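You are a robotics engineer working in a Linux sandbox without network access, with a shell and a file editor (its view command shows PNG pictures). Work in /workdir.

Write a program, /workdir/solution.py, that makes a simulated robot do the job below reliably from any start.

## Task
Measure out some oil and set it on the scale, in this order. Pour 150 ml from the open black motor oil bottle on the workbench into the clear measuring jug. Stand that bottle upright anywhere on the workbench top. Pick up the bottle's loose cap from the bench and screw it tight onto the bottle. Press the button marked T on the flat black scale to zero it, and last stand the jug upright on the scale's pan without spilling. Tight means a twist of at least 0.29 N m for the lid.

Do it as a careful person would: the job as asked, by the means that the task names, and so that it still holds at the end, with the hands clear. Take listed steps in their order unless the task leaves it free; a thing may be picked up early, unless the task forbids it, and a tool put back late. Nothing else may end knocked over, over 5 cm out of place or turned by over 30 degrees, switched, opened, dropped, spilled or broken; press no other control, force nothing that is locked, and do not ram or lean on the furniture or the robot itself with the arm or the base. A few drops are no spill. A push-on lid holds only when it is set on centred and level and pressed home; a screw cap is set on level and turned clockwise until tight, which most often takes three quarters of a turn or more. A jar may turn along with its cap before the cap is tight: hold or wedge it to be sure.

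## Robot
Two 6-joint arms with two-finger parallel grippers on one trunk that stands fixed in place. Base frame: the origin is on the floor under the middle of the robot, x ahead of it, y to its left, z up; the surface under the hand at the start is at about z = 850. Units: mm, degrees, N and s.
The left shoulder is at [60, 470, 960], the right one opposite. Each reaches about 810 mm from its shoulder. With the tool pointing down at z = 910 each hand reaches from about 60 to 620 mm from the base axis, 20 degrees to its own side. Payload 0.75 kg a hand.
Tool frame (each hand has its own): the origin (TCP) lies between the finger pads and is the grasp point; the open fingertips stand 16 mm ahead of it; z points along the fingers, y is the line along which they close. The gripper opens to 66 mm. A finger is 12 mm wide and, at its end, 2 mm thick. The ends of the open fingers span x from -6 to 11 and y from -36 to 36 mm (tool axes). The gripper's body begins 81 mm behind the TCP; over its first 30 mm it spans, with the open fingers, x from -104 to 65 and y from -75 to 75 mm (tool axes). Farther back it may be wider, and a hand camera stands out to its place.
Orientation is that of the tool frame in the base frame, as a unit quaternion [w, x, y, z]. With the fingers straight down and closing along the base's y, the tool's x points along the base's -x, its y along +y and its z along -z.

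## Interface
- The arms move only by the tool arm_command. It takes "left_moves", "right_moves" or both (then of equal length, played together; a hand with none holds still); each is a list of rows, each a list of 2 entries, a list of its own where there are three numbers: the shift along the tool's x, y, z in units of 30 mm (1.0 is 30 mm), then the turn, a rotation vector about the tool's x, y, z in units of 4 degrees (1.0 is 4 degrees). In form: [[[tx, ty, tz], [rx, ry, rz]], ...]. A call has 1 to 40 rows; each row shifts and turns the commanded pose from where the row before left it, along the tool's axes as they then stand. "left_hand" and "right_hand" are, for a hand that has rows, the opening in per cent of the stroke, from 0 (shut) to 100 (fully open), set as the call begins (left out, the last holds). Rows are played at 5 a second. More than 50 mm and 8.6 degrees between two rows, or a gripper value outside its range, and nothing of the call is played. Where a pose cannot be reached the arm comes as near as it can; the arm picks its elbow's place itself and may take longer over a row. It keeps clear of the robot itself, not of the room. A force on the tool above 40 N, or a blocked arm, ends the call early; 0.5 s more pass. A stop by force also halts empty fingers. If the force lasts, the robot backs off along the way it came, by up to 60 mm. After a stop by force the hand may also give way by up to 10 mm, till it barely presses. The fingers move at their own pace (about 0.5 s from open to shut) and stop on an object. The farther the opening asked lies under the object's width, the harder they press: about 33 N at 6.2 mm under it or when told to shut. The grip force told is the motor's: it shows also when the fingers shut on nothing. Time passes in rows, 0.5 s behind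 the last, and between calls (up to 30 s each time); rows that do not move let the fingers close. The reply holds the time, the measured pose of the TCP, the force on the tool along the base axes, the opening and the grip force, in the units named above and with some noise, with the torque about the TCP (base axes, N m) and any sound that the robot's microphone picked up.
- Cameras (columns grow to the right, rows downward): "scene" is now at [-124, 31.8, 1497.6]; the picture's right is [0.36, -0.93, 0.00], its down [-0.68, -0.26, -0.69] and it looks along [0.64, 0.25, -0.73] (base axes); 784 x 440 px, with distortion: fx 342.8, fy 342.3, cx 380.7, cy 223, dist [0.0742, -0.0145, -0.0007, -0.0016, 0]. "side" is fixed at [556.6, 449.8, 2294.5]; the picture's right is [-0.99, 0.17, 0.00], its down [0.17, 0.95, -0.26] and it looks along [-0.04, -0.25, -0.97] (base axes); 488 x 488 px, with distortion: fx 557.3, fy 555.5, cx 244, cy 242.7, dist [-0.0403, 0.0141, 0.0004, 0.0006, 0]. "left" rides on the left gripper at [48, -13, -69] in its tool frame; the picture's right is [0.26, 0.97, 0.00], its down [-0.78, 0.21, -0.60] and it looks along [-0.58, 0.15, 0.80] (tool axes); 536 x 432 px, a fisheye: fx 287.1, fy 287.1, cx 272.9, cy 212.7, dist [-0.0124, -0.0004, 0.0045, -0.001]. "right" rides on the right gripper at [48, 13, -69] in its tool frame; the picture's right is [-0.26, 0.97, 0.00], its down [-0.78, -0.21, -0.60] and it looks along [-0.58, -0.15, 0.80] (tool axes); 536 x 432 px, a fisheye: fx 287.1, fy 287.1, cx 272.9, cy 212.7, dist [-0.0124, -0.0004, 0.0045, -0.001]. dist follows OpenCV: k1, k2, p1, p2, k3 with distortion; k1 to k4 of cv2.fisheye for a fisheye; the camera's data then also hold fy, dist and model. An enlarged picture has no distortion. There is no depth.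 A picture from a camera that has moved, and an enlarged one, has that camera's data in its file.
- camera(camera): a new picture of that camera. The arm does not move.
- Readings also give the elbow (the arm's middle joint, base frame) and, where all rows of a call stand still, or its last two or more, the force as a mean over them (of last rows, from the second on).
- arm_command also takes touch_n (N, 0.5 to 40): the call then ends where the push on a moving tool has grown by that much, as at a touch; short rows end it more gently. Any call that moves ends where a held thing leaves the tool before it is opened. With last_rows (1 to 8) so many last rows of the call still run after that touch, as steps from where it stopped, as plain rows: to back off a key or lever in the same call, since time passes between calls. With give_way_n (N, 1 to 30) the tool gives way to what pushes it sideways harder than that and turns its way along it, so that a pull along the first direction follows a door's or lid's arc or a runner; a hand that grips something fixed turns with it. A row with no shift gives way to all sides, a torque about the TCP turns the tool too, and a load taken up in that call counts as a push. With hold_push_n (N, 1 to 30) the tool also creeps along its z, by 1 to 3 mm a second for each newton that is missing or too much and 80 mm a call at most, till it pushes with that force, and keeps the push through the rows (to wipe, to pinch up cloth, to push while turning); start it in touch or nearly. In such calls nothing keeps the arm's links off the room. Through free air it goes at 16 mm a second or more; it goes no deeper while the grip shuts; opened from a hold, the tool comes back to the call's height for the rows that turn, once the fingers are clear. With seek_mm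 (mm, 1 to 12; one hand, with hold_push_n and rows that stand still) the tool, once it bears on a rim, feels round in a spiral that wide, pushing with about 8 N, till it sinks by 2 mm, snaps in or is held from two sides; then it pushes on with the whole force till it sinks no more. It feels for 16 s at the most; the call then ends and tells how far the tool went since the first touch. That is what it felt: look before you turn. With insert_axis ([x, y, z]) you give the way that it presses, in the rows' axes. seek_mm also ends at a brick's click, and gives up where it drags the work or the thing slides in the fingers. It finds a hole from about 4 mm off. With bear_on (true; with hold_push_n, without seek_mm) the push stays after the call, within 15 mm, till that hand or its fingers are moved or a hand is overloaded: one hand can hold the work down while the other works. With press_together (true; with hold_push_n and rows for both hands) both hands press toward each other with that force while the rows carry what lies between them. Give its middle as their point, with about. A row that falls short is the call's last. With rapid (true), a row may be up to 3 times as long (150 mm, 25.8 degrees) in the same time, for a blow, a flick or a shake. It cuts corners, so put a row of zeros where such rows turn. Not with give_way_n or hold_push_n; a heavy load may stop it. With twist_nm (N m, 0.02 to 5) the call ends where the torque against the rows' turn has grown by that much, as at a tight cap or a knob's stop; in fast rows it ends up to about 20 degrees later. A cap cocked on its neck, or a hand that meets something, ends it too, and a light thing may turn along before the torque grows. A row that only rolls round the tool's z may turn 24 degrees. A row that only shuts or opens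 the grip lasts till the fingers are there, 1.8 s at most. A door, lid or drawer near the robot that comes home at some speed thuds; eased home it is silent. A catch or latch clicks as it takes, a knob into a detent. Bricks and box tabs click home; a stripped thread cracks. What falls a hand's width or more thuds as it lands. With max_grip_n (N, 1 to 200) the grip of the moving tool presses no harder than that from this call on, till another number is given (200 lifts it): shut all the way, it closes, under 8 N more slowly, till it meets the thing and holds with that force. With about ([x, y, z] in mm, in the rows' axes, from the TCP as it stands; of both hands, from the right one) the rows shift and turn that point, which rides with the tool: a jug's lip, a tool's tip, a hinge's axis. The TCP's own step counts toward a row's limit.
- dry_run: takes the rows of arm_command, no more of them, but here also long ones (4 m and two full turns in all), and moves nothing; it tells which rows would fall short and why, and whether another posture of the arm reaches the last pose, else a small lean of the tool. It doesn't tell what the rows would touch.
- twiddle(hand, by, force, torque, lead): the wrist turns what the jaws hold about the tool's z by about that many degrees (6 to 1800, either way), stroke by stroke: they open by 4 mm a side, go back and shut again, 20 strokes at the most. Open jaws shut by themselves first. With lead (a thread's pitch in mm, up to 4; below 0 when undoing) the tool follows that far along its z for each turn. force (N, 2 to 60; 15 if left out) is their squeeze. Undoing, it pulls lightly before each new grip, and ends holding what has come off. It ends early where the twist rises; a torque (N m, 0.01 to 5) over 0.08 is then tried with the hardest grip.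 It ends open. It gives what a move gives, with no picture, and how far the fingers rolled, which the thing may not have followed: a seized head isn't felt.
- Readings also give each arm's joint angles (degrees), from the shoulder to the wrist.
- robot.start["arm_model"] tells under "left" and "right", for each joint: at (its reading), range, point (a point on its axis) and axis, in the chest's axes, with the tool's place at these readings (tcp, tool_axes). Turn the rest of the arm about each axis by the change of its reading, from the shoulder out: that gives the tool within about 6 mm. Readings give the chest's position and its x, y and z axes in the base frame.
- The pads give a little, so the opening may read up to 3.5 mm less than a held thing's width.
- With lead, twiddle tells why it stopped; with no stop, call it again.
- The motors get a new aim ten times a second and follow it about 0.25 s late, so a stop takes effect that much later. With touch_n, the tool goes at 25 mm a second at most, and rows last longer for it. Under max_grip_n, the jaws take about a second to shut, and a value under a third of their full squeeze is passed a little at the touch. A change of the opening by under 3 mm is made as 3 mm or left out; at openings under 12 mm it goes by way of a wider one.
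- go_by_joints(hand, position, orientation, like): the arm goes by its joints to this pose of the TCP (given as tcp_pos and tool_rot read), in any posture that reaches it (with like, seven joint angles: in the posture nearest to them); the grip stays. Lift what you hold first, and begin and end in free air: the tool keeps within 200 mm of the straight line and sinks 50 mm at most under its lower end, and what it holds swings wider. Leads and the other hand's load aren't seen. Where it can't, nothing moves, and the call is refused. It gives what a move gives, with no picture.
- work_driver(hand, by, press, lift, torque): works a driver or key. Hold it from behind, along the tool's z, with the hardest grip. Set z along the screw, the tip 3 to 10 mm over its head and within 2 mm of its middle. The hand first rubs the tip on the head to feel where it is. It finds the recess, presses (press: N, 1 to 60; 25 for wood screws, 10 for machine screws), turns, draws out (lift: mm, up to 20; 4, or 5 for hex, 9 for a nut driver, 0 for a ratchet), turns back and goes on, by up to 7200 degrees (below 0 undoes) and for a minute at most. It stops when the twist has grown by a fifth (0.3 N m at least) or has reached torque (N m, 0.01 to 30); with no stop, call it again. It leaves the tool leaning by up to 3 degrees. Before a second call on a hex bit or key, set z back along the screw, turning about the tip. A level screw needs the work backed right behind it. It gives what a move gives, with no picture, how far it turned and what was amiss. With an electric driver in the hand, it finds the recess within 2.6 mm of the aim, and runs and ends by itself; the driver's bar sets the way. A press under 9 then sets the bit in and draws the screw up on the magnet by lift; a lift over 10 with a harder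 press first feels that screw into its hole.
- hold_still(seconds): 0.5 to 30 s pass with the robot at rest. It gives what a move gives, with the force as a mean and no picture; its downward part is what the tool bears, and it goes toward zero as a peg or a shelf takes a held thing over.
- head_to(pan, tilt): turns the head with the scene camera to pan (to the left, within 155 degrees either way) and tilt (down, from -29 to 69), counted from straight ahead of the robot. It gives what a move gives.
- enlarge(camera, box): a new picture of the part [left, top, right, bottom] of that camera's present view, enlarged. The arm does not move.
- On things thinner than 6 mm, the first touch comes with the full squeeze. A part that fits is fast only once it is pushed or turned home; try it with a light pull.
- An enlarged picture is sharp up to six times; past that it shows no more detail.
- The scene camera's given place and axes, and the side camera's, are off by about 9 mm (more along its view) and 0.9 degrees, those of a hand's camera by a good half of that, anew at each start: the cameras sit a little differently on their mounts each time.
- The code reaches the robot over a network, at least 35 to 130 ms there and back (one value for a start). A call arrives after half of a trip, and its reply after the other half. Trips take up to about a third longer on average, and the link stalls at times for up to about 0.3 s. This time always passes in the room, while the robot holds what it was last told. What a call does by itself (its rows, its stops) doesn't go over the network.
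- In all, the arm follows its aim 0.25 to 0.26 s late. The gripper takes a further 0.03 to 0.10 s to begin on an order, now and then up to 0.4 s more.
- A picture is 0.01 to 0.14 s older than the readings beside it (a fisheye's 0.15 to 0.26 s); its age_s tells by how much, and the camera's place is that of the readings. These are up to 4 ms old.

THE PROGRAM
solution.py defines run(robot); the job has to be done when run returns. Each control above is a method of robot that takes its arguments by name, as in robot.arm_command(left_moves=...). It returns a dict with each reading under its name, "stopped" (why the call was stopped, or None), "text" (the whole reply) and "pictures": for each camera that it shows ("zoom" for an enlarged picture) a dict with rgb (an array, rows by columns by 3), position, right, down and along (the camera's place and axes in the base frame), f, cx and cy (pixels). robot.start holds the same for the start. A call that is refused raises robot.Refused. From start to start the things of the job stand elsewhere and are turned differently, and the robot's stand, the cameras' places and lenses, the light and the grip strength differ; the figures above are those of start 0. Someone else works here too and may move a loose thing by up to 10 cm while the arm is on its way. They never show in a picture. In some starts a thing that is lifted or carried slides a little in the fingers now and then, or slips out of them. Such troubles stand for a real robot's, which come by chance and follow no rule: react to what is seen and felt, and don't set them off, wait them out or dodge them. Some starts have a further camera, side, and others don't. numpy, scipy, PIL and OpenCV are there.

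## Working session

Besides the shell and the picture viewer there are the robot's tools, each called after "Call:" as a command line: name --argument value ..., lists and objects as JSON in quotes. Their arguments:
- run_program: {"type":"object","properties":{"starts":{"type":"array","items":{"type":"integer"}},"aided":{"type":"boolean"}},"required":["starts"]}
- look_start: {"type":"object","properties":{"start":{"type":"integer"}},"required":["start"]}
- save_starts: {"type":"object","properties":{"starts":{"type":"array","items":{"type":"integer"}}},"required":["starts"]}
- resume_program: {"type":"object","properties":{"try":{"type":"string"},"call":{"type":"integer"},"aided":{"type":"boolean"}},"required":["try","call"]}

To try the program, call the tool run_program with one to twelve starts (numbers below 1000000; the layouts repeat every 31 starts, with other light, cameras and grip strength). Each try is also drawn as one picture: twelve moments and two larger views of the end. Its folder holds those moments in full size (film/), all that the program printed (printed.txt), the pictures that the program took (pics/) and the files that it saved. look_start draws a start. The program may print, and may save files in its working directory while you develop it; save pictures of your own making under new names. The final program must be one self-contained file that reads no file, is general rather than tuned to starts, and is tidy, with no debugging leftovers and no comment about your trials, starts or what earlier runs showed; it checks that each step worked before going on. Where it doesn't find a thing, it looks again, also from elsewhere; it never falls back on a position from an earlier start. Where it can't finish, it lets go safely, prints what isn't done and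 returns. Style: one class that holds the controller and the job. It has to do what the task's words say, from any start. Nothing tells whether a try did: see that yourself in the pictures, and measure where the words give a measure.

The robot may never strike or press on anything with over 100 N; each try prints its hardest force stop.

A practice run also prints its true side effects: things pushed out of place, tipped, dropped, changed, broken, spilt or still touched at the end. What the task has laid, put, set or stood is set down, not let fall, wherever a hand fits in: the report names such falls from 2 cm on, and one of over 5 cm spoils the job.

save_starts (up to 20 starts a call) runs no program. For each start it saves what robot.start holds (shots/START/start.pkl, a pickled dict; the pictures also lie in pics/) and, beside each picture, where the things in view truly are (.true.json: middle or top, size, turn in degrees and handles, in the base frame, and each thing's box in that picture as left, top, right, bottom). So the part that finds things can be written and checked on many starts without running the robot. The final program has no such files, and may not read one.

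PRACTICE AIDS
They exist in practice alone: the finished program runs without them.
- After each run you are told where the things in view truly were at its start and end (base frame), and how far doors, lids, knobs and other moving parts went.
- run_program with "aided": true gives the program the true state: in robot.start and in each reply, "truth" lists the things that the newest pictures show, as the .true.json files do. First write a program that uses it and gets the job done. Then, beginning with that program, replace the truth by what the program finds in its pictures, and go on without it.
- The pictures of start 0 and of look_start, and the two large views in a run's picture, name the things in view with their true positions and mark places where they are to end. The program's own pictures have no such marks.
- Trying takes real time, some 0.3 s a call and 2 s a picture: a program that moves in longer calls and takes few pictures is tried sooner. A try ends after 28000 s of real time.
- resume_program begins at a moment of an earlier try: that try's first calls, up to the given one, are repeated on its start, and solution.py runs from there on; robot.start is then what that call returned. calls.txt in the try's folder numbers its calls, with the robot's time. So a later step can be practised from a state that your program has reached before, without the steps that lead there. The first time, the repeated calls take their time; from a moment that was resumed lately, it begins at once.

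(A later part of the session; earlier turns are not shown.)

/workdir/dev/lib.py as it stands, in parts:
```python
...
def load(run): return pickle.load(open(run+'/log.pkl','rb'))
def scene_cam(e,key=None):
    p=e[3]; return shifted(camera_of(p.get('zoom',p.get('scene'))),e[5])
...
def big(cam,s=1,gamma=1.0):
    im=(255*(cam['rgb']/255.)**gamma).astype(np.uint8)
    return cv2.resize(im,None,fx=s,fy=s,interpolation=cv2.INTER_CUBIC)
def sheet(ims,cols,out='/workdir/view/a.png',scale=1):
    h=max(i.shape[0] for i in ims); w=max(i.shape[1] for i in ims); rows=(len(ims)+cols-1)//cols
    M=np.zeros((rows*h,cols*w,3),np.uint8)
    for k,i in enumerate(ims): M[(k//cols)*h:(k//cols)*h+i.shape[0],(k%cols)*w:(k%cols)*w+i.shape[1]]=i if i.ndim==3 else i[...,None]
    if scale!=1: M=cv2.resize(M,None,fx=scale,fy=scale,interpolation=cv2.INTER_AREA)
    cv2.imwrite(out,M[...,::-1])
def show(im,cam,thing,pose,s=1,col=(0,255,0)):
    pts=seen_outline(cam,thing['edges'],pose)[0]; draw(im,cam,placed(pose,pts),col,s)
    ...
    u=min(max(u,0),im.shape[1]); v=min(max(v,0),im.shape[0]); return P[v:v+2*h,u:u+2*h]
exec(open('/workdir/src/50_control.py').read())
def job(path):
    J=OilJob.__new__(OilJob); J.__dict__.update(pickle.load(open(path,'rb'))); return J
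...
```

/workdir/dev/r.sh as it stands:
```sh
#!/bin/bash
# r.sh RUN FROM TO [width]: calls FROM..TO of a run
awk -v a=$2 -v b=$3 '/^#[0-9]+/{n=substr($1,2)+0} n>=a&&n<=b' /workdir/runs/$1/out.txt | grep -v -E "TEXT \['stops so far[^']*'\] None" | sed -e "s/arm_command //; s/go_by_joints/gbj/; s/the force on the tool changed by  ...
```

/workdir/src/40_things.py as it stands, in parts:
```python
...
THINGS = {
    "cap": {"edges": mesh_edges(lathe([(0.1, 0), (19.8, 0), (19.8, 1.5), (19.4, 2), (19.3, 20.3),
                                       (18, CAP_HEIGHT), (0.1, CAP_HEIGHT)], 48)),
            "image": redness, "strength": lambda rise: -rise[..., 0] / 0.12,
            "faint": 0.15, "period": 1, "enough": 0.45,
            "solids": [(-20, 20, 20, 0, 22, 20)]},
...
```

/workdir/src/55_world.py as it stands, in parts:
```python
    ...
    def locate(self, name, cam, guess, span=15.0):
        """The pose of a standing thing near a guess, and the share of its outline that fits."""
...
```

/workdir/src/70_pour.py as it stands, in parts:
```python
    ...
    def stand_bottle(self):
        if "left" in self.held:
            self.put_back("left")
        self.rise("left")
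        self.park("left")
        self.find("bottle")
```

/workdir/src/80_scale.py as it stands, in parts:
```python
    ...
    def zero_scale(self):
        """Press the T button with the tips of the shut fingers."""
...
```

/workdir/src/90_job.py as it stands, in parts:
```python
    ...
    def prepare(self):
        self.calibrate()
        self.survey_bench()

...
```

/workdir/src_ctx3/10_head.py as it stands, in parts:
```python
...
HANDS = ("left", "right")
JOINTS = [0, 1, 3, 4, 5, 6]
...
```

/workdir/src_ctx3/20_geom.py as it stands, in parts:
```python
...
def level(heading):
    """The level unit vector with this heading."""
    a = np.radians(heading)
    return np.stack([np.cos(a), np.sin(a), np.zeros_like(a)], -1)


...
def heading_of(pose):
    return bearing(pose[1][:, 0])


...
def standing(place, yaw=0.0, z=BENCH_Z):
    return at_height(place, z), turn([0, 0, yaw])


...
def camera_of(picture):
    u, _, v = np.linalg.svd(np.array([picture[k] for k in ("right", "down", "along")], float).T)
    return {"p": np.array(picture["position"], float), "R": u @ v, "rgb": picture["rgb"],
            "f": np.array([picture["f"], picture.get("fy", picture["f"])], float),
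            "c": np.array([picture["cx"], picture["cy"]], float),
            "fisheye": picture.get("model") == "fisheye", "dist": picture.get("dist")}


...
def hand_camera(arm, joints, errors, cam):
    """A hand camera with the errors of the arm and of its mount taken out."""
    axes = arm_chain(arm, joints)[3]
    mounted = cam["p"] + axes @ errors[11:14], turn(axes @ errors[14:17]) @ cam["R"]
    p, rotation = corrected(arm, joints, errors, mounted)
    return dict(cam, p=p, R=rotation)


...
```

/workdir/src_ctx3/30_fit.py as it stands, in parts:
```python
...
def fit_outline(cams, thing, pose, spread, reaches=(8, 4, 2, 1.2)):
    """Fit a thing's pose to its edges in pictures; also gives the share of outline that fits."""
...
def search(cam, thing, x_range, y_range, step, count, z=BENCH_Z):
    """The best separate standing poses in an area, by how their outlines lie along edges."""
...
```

```bash
cd /workdir; dev/r.sh 020_start106 228 262 200 | grep -v "n=1 p\|n=2 p" | head -24; echo ----; dev/r.sh 020_start114 146 166 200; grep -n "look_down_at jug\|find jug\|find scale" runs/020_start1{01,03,14}/out.txt | cut -d/ -f2- | cut -c1-100
```

```text
#229 t=311.8 l n=4 p=[ 422.1 296.6 1103.2] q=[ 26.6 8.9 70.3 -3.7 100.9 158.8] F=[13.9, -8.8, 8.9] M=[0.14, 0.28, 0.04] o=38.1 g=20.9
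#235 t=317.4 l n=3 p=[ 422.6 297.5 1082.7] q=[ 26.4 8.4 74.9 -3.7 97.1 158.6] F=[15.6, -7.2, 8.1] M=[0.21, 0.41, 0.02] o=38.1 g=20.9
#237 t=328.2 l n=40 {hold_push_n: 22, twist_nm: 0.42} p=[ 423.6 301.2 1056. ] q=[ 26. 4.4 85.3 -3.8 85.6 -167. ] F=[8.6, -4.8, 33.7] M=[0.0, 0.27, 0.49] o=40.0 g=21.2
#238 t=329.8 l n=4 {left_hand: 100.0} p=[ 422.2 301.5 1043.2] q=[ 26. 5.4 86.4 -3.9 85.4 -168.9] F=[3.7, -2.8, 16.6] M=[0.11, 0.31, 0.09] o=65.9 g=0.0
#239 t=331.2 l n=4 p=[ 421.2 301. 1056.2] q=[ 26. 6.4 82.5 -3.7 89.9 -169. ] F=[-14.6, 6.8, -8.8] M=[-0.08, -0.45, 0.05] o=65.9 g=0.1
#240 t=333.0 l n=6 p=[ 423.1 300.8 1146.3] q=[ 26.1 9.4 61.1 -4. 107.1 -168.8] F=[-14.2, 7.3, -13.6] M=[-0.25, -0.32, -0.07] o=65.9 g=0.1
#241 t=336.0 gbj l n=0 p=[ 279.1 621.9 1193.9] q=[-34.2 -11.2 75.8 -3.8 117. -1.9] F=[9.6, 6.6, 8.4] M=[0.3, -0.3, -0.04] o=65.9 g=0.0
 > screw_cap True
#252 t=348.2 gbj l n=0 p=[ 317.7 165.4 1135.4] q=[ 50.9 11.3 60.6 -3.7 109.5 -1.2] F=[-10.6, 14.5, -12.1] M=[0.09, -0.04, -0.01] o=65.9 g=0.1
#255 t=351.9 gbj l n=0 p=[ 279.9 622.3 1193.9] q=[-34.2 -11.1 75.6 -3.8 117. -1.6] F=[11.9, 5.7, 9.8] M=[0.25, -0.35, 0.04] o=65.9 g=0.0
#256 t=357.5 gbj l n=0 p=[ 435.2 335.6 1135.4] q=[ 20.7 11.1 60.9 -3.7 109.4 -1.6] F=[-16.1, 6.5, -12.1] M=[0.06, 0.11, 0.0] o=65.9 g=0.1
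#259 t=360.6 gbj l n=0 p=[ 280.1 622.2 1194.2] q=[-34.1 -11.2 75.7 -3.8 116.8 -1.6] F=[11.3, 6.8, 9.0] M=[0.19, -0.4, -0.02] o=65.9 g=0.0
#260 t=364.8 gbj l n=0 p=[ 451.7 541.5 1134.8] q=[ -9.6 11.3 60.7 -3.6 109.8 -1.6] F=[-15.9, -2.0, -11.3] M=[0.02, 0.43, -0.01] o=65.9 g=0.1
----
#147 t=211.2 l n=10 p=[439.8 242.9 981.6] q=[ 22.5 8.5 142.5 -26.1 -60.6 14.4] F=[2.4, -1.2, 4.6] M=[0.31, 0.28, 0.01] o=56.8 g=27.5
#148 t=212.0 l n=1 p=[438.2 243.7 975.3] q=[ 22.4 9.7 143.1 -25.7 -62.3 13.6] F=[2.5, -1.0, 5.3] M=[0.36, 0.34, 0.0] o=56.8 g=28.1
 > check_held bottle at [440.5 238.2 867.8] tilt 0.5 tcp-in-thing [ -4.5 2.3 107.6]
#150 t=213.4 l n=3 p=[437.5 246.3 963.2] q=[ 22.2 11.7 143.6 -25.3 -64. 12.5] F=[1.9, -2.2, 4.2] M=[0.37, 0.38, -0.01] o=56.8 g=27.6
#151 t=215.3 l n=4 {touch_n: 8.0} p=[437.6 246.7 958.6] q=[ 22. 13.4 143.6 -25.2 -66.3 11.5] F=[-2.9, 0.7, -4.5] M=[-0.41, -0.48, -0.02] o=56.8 g=28.3
#151 TEXT ["stopped in row 4 (left hand): TOUCH
 > check_held bottle at [438.7 241.4 852.3] tilt 0.4 tcp-in-thing [ -3.8 3.8 106.3]
#153 t=216.5 l n=2 p=[438.7 248.4 958.8] q=[ 20.5 12.9 143.1 -28.6 -65. 13.7] F=[-2.2, -1.1, -7.8] M=[-0.38, -0.51, -0.04] o=56.8 g=27.7
#154 t=217.8 l n=3 {touch_n: 8.0} p=[438.7 248.2 958.7] q=[ 20.5 13. 143.1 -28.8 -65.2 13.5] F=[-4.0, 2.2, -1.6] M=[-0.1, -0.15, -0.14] o=56.8 g=28.4
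#154 TEXT ["stopped in row 3 (left hand): TOUCH
 > check_held bottle at [439.7 242.1 852.4] tilt 0.4 tcp-in-thing [ -4.1 3.9 106.4]
#156 t=218.9 l n=1 p=[439.8 247.4 958.6] q=[ 20. 13. 142.6 -30.2 -64.8 14.2] F=[-3.0, 0.3, -8.0] M=[-0.37, -0.45, -0.05] o=56.8 g=28.0
#157 t=220.4 l n=2 {touch_n: 8.0} p=[440.7 248.6 959. ] q=[ 19.9 13. 142.6 -30.1 -64.7 14.2] F=[-0.1, -3.1, 0.7] M=[-0.06, -0.04, 0.08] o=56.8 g=28.1
#157 TEXT ["stopped in row 2 (left hand): TOUCH
 > check_held bottle at [439.9 242.5 853.4] tilt 0.0 tcp-in-thing [ -3.5 5. 105.6]
#159 t=221.5 l n=1 p=[440.6 248.4 958.9] q=[ 19.9 12.9 142.6 -30.1 -64.5 14.2] F=[2.5, -0.9, -9.1] M=[-0.4, -0.47, 0.02] o=56.8 g=27.7
#160 t=222.9 l n=3 {touch_n: 8.0} p=[440.6 248.5 958.8] q=[ 19.9 13.1 142.6 -30.1 -65. 14. ] F=[-0.6, 0.6, 2.1] M=[0.32, 0.18, -0.03] o=56.8 g=27.7
#160 TEXT ["stopped in row 3 (left hand): TOUCH
Mishap: the bottle could not be set down.
#164 t=225.4 l n=3 p=[439.4 248.2 960. ] q=[ 19.9 11.5 142.6 -31.1 -61.9 16.1] F=[5.4, -3.3, -18.7] M=[-0.31, -0.34, -0.04] o=56.8 g=28.0
#165 t=226.2 l n=1 p=[438.9 248.5 969.2] q=[ 19.7 9.9 142.6 -31.7 -61.2 16.7] F=[1.9, -1.9, -18.0] M=[-0.33, -0.25, 0.01] o=56.8 g=28.3
#166 t=227.0 l n=1 p=[439.7 249.3 973.3] q=[ 19.7 9.3 142.6 -31.3 -61. 16.7] F=[0.0, 1.8, -18.7] M=[-0.25, -0.24, -0.17] o=56.8 g=28.2
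 > check_held bottle at [438.2 242.9 869. ] tilt 0.2 tcp-in-thing [ -3.1 5.5 104.4]
020_start101/out.txt:30:   > find jug [424.7  49.8 850. ] 125.3
020_start101/out.txt:31:   > find scale [ 433.1 -114.8  850. ] -89.9
020_start101/out.txt:152:   > find scale [ 433.1 -114.8  850. ] -89.9
020_start101/out.txt:175:   > find scale [ 400.2 -139.7  850. ] 0.1
020_start101/out.txt:204:   > find scale [ 400.1 -139.7  850. ] 0.1
020_start101/out.txt:205:   > find jug [424.7  49.9 850. ] 125.3
020_start101/out.txt:234:   > find scale [ 400.2 -140.7  850. ] -0.0
020_start101/out.txt:235:   > find jug [424.7  49.9 850. ] 125.3
020_start101/out.txt:253:   > look_down_at jug [424.1  50.  850. ] 128.0
020_start103/out.txt:30:   > find jug [388.6  94.6 850. ] 171.2
020_start103/out.txt:31:   > find scale [391.1 -86.3 850. ] 0.4
020_start103/out.txt:150:   > find scale [391.1 -86.3 850. ] 0.4
020_start103/out.txt:177:   > find scale [391.1 -86.3 850. ] 0.4
020_start103/out.txt:178:   > find jug [388.6  94.5 850. ] 171.2
020_start103/out.txt:201:   > find scale [391.1 -86.3 850. ] 0.4
020_start103/out.txt:202:   > find jug [432.2  68.2 850. ] 173.1
020_start103/out.txt:214:   > look_down_at jug [432.7  70.3 850. ] 172.8
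020_start114/out.txt:30:   > find jug [305.4 165.7 850. ] -14.1
020_start114/out.txt:31:   > find scale [355.6 -40.8 850. ] -0.1
020_start114/out.txt:185:   > find scale [355.6 -40.8 850. ] -0.1
020_start114/out.txt:228:   > find scale [355.6 -40.8 850. ] -0.1
020_start114/out.txt:229:   > find jug [305.1 165.8 850. ] -14.1
020_start114/out.txt:250:   > find scale [355.6 -40.8 850. ] -0.1
020_start114/out.txt:251:   > find jug [305.1 165.7 850. ] -14.1
020_start114/out.txt:278:   > find scale [355.6 -40.8 850. ] -0.1
020_start114/out.txt:279:   > find jug [305.2 238.2 850. ] -11.2
```

```bash
cd /workdir; cat > dev/v15.py <<'EOF'
exec(open('dev/lib.py').read())
ims=[]
def true_pose(T,name):
    if name=='jug': t=T['measuring jug']; return standing(np.array(t['centre'])-14*level(t['yaw']),t['yaw'])
def hcam(e,J):
    h=[k for k in e[3] if k in HANDS][0]; return hand_camera(J.arms[h],np.array(e[2][h+'_joint angles'])[JOINTS],e[6][h],camera_of(e[3][h]))
if __name__=='__main__':
  for run in ('020_start101','020_start114','020_start103'):
    J=job(f'runs/{run}/zero_scale.pkl')
    for e in [e for e in load('runs/'+run) if e[1]=='weigh_jug' and any(k in HANDS for k in e[3])][:2]:
        cam=hcam(e,J); im=big(cam); P=J.things['jug']; p,s=J.locate('jug',cam,P,6.0); p2,s2=fit_outline([cam],THINGS['jug'],P,[10,10,0,0,0,10],(5,3,2,1.2))
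        print(run,e[0],P[0],p[0],heading_of(p),s,p2[0],heading_of(p2),s2); show(im,cam,THINGS['jug'],P); ims.append(im)
  sheet(ims,3,scale=0.9)
EOF
python3 dev/v15.py
```

```text
Traceback (most recent call last):
  File "/workdir/dev/v15.py", line 11, in <module>
    cam=hcam(e,J); im=big(cam); P=J.things['jug']; p,s=J.locate('jug',cam,P,6.0); p2,s2=fit_outline([cam],THINGS['jug'],P,[10,10,0,0,0,10],(5,3,2,1.2))
                                                       ^^^^^^^^
AttributeError: 'OilJob' object has no attribute 'locate'
```

View /workdir/view/a.png

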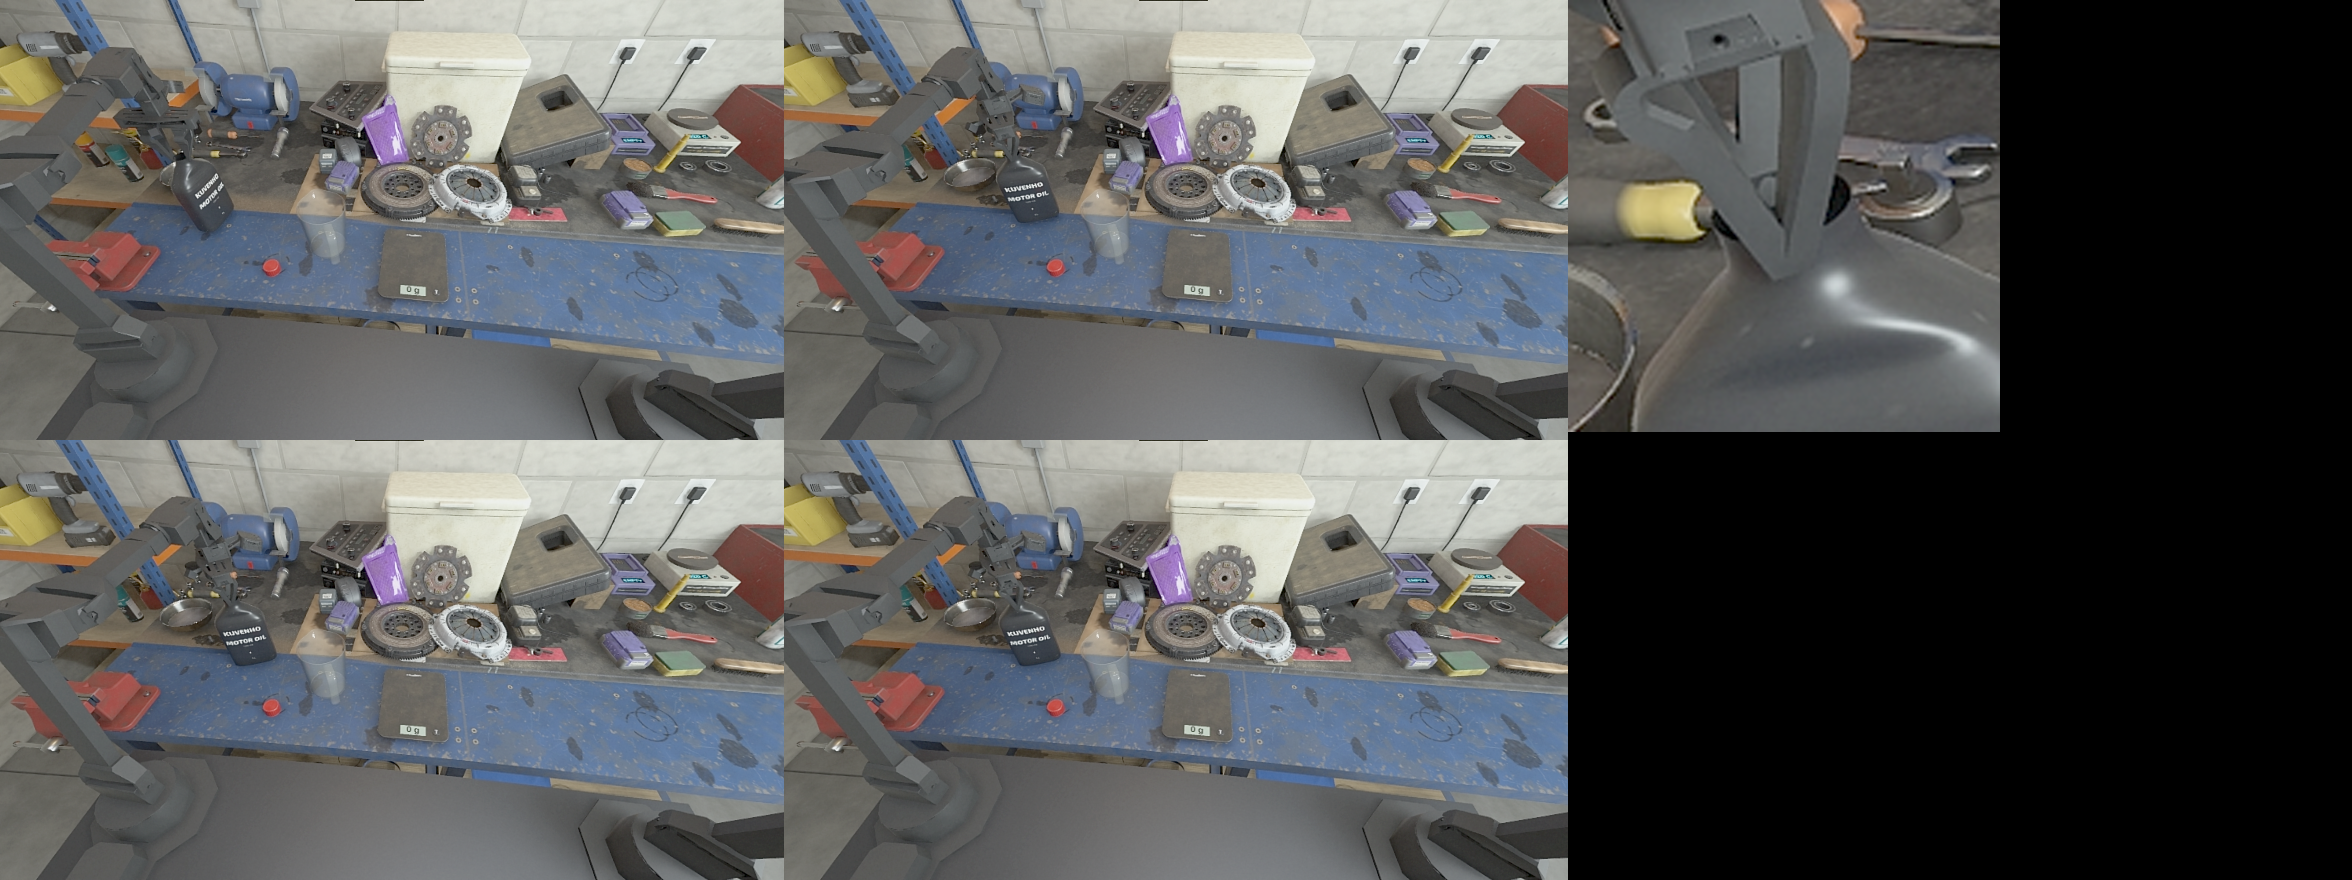

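```bash
cd /workdir; sed -i "s#exec(open('/workdir/src/50_control.py').read())#exec(''.join(open(f).read() for f in sorted(glob.glob('/workdir/src/[5-9]*.py'))))#" dev/lib.py; python3 dev/v15.py
```

```text
020_start101 276 [424.7   49.83 850.  ] [424.11  49.52 850.  ] 128.10644770015114 0.7853401822491287 [424.1   49.52 850.  ] 128.11391808934656 0.778190733604062
020_start101 303 [424.7   49.83 850.  ] [424.11  49.98 850.  ] 127.99162604180346 0.7664707458810165 [424.1   49.98 850.  ] 127.98707669277701 0.774571579978415
020_start114 293 [305.3  165.83 850.  ] [308.39 166.17 850.  ] 163.13081334706308 0.5707517461515329 [308.41 166.28 850.  ] -13.70677722812901 0.5273416226387547
020_start114 317 [305.3  165.83 850.  ] [299.59 160.46 850.  ] -128.09087240416986 0.3050808331594026 [304.16 165.16 850.  ] -12.690346583526098 0.2694084869589159
020_start103 252 [388.68  94.62 850.  ] [382.89  88.06 850.  ] -69.94622767841416 0.4445277164133235 [389.31  91.79 850.  ] 165.80291243627792 0.4039901190874941
020_start103 276 [388.68  94.62 850.  ] [387.55  98.6  850.  ] 134.38797968472508 0.5804656233907801 [388.96  98.22 850.  ] 167.50924286795498 0.5220400855450394
```

View /workdir/view/a.png

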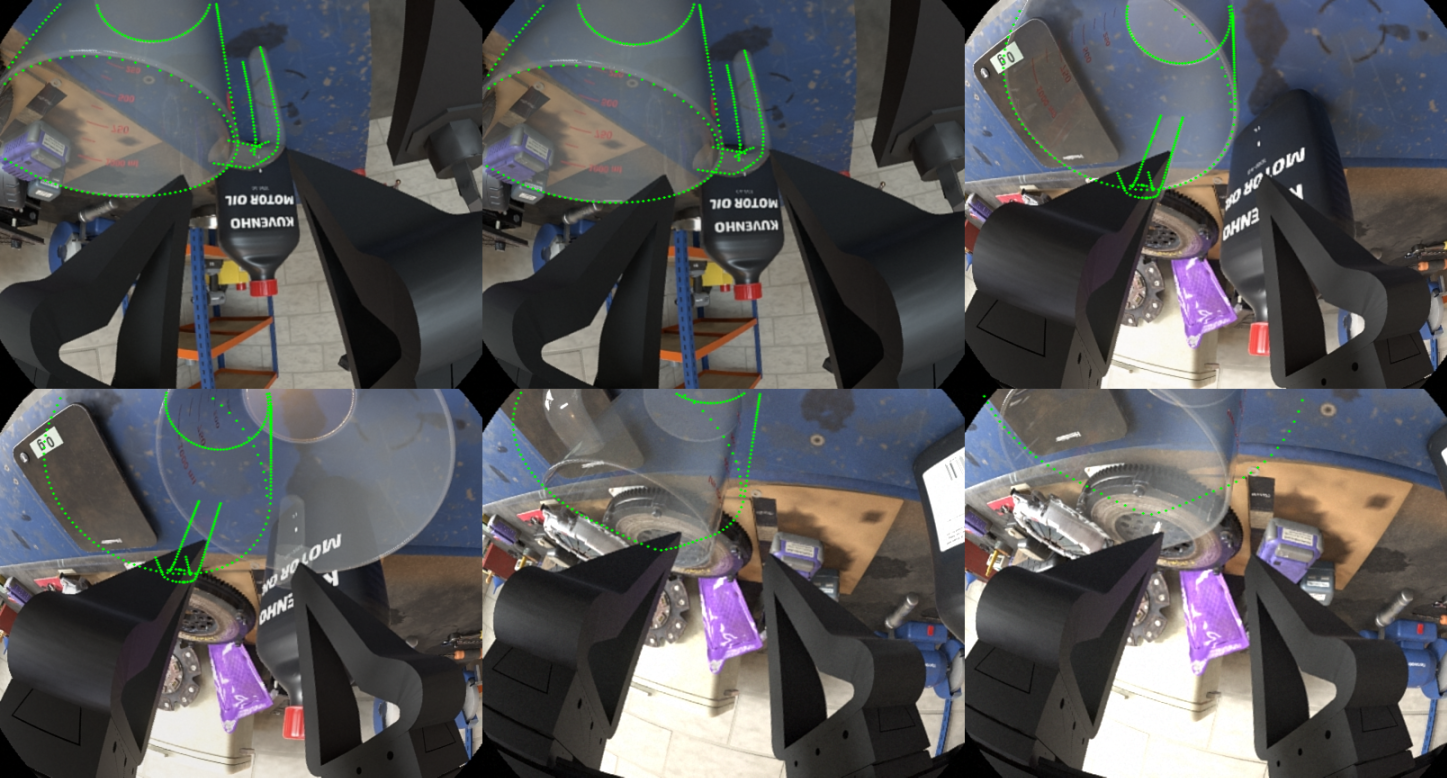

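```bash
cd /workdir; cat > dev/v16.py <<'EOF'
exec(open('dev/lib.py').read())
ims=[]
def zooms(run,tag,a,b): return [e for e in load('runs/'+run) if e[1]==tag and a<=e[0]<=b]
J=job('runs/020_start110/prepare.pkl'); E=zooms('020_start110','pour_oil',69,74); cam=scene_cam(E[0]); ims.append(big(cam)[:432,:768])
G=search(cam,THINGS['cap'],(J.strip[0]-10,J.strip[1]+40),(-520,700),5.0,4); print([g[0] for g in G],J.strip)
for e,g in zip(E[1:],G):
    c=scene_cam(e); p,s=J.locate('cap',c,g); print(p[0],s)
    if np.linalg.norm(g[0][:2]-[400,120])<30: im=big(c); show(im,c,THINGS['cap'],p); ims.append(im)
J=job('runs/020_start101/prepare.pkl'); E=zooms('020_start101','pour_oil',84,88); cam=scene_cam(E[0])
G=search(cam,THINGS['scale'],(J.strip[0]-10,J.strip[1]+40),(-520,700),5.0,4); print([(g[0],heading_of(g)) for g in G])
for e,g in zip(E[1:],G):
    c=scene_cam(e); p,s=J.locate('scale',c,g); print(p[0],heading_of(p),s)
    if s>0.55 and len(ims)<3: im=big(c); show(im,c,THINGS['scale'],p); ims.append(im)
J=job('runs/020_start106/stand_bottle.pkl'); E=zooms('020_start106','cap_bottle',242,246); cam=scene_cam(E[0])
G=search(cam,THINGS['bottle'],(J.strip[0]-10,J.strip[1]+40),(-520,700),5.0,4); print([(g[0],heading_of(g)) for g in G])
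for e,g in zip(E[1:],G):
    c=scene_cam(e); p,s=J.locate('bottle',c,g); print(p[0],heading_of(p),s)
    if len(ims)<4: im=big(c); show(im,c,THINGS['bottle'],p); ims.append(im)
sheet(ims,2)
EOF
python3 dev/v16.py; grep -A3 "screw_cap True" runs/020_start106/out.txt | cut -c1-100 | head -3; grep "> find\|cap_on" runs/020_start106/out.txt | tail -7
```

```text
[array([455., 520., 850.]), array([465., 480., 850.]), array([560., 335., 850.]), array([ 605., -515.,  850.])] (456.0, 595.0)
[452.11 517.29 850.  ] 0.28570128137767464
[463.14 479.96 850.  ] 0.08131138325602225
[552.83 331.53 850.  ] 0.04284076709008753
[ 602.75 -516.66  850.  ] 0.12216413897291671
[(array([ 408., -140.,  850.]), 0.0), (array([ 438., -120.,  850.]), 90.0), (array([433., 620., 850.]), 170.0), (array([453., 230., 850.]), -90.00000000000001)]
[ 400.22 -140.78  850.  ] -0.02880227442167642 0.6897143970356971
[ 433.11 -114.83  850.  ] -89.91525098373121 0.697219809441559
[426.05 611.79 850.  ] -179.96343170841033 0.5592071778355169
[453.4  229.22 850.  ] -87.99330223034134 0.4603464761721354
[(array([417., 300., 850.]), 70.0), (array([382., 295., 850.]), 40.0), (array([447., 310., 850.]), 160.0), (array([362., 190., 850.]), 170.0)]
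[423.57 297.55 850.  ] 72.9332388540092 0.4888811335230989
[377.14 290.17 850.  ] 27.460449360860196 0.47269648161331157
[444.22 307.97 850.  ] 77.02140625372398 0.5482746878667115
[362.51 188.14 850.  ] 156.11499656081983 0.3487696310821323
   > screw_cap True
#252 t=348.2 go_by_joints l n=0  p=[ 317.7  165.4 1135.4] q=[ 50.9  11.3  60.6  -3.7 109.5  -1.2] F=
#255 t=351.9 go_by_joints l n=0  p=[ 279.9  622.3 1193.9] q=[-34.2 -11.1  75.6  -3.8 117.   -1.6] F=
   > find cap [326.9 438.1 850. ] 0.0
   > find bottle [406.3 318.8 850. ] 26.6
   > cap_on_neck None
   > find bottle [406.3 319.5 850. ] 24.7
   > cap_on_neck None
   > find bottle [406.5 318.  850. ] 25.5
   > cap_on_neck None
```

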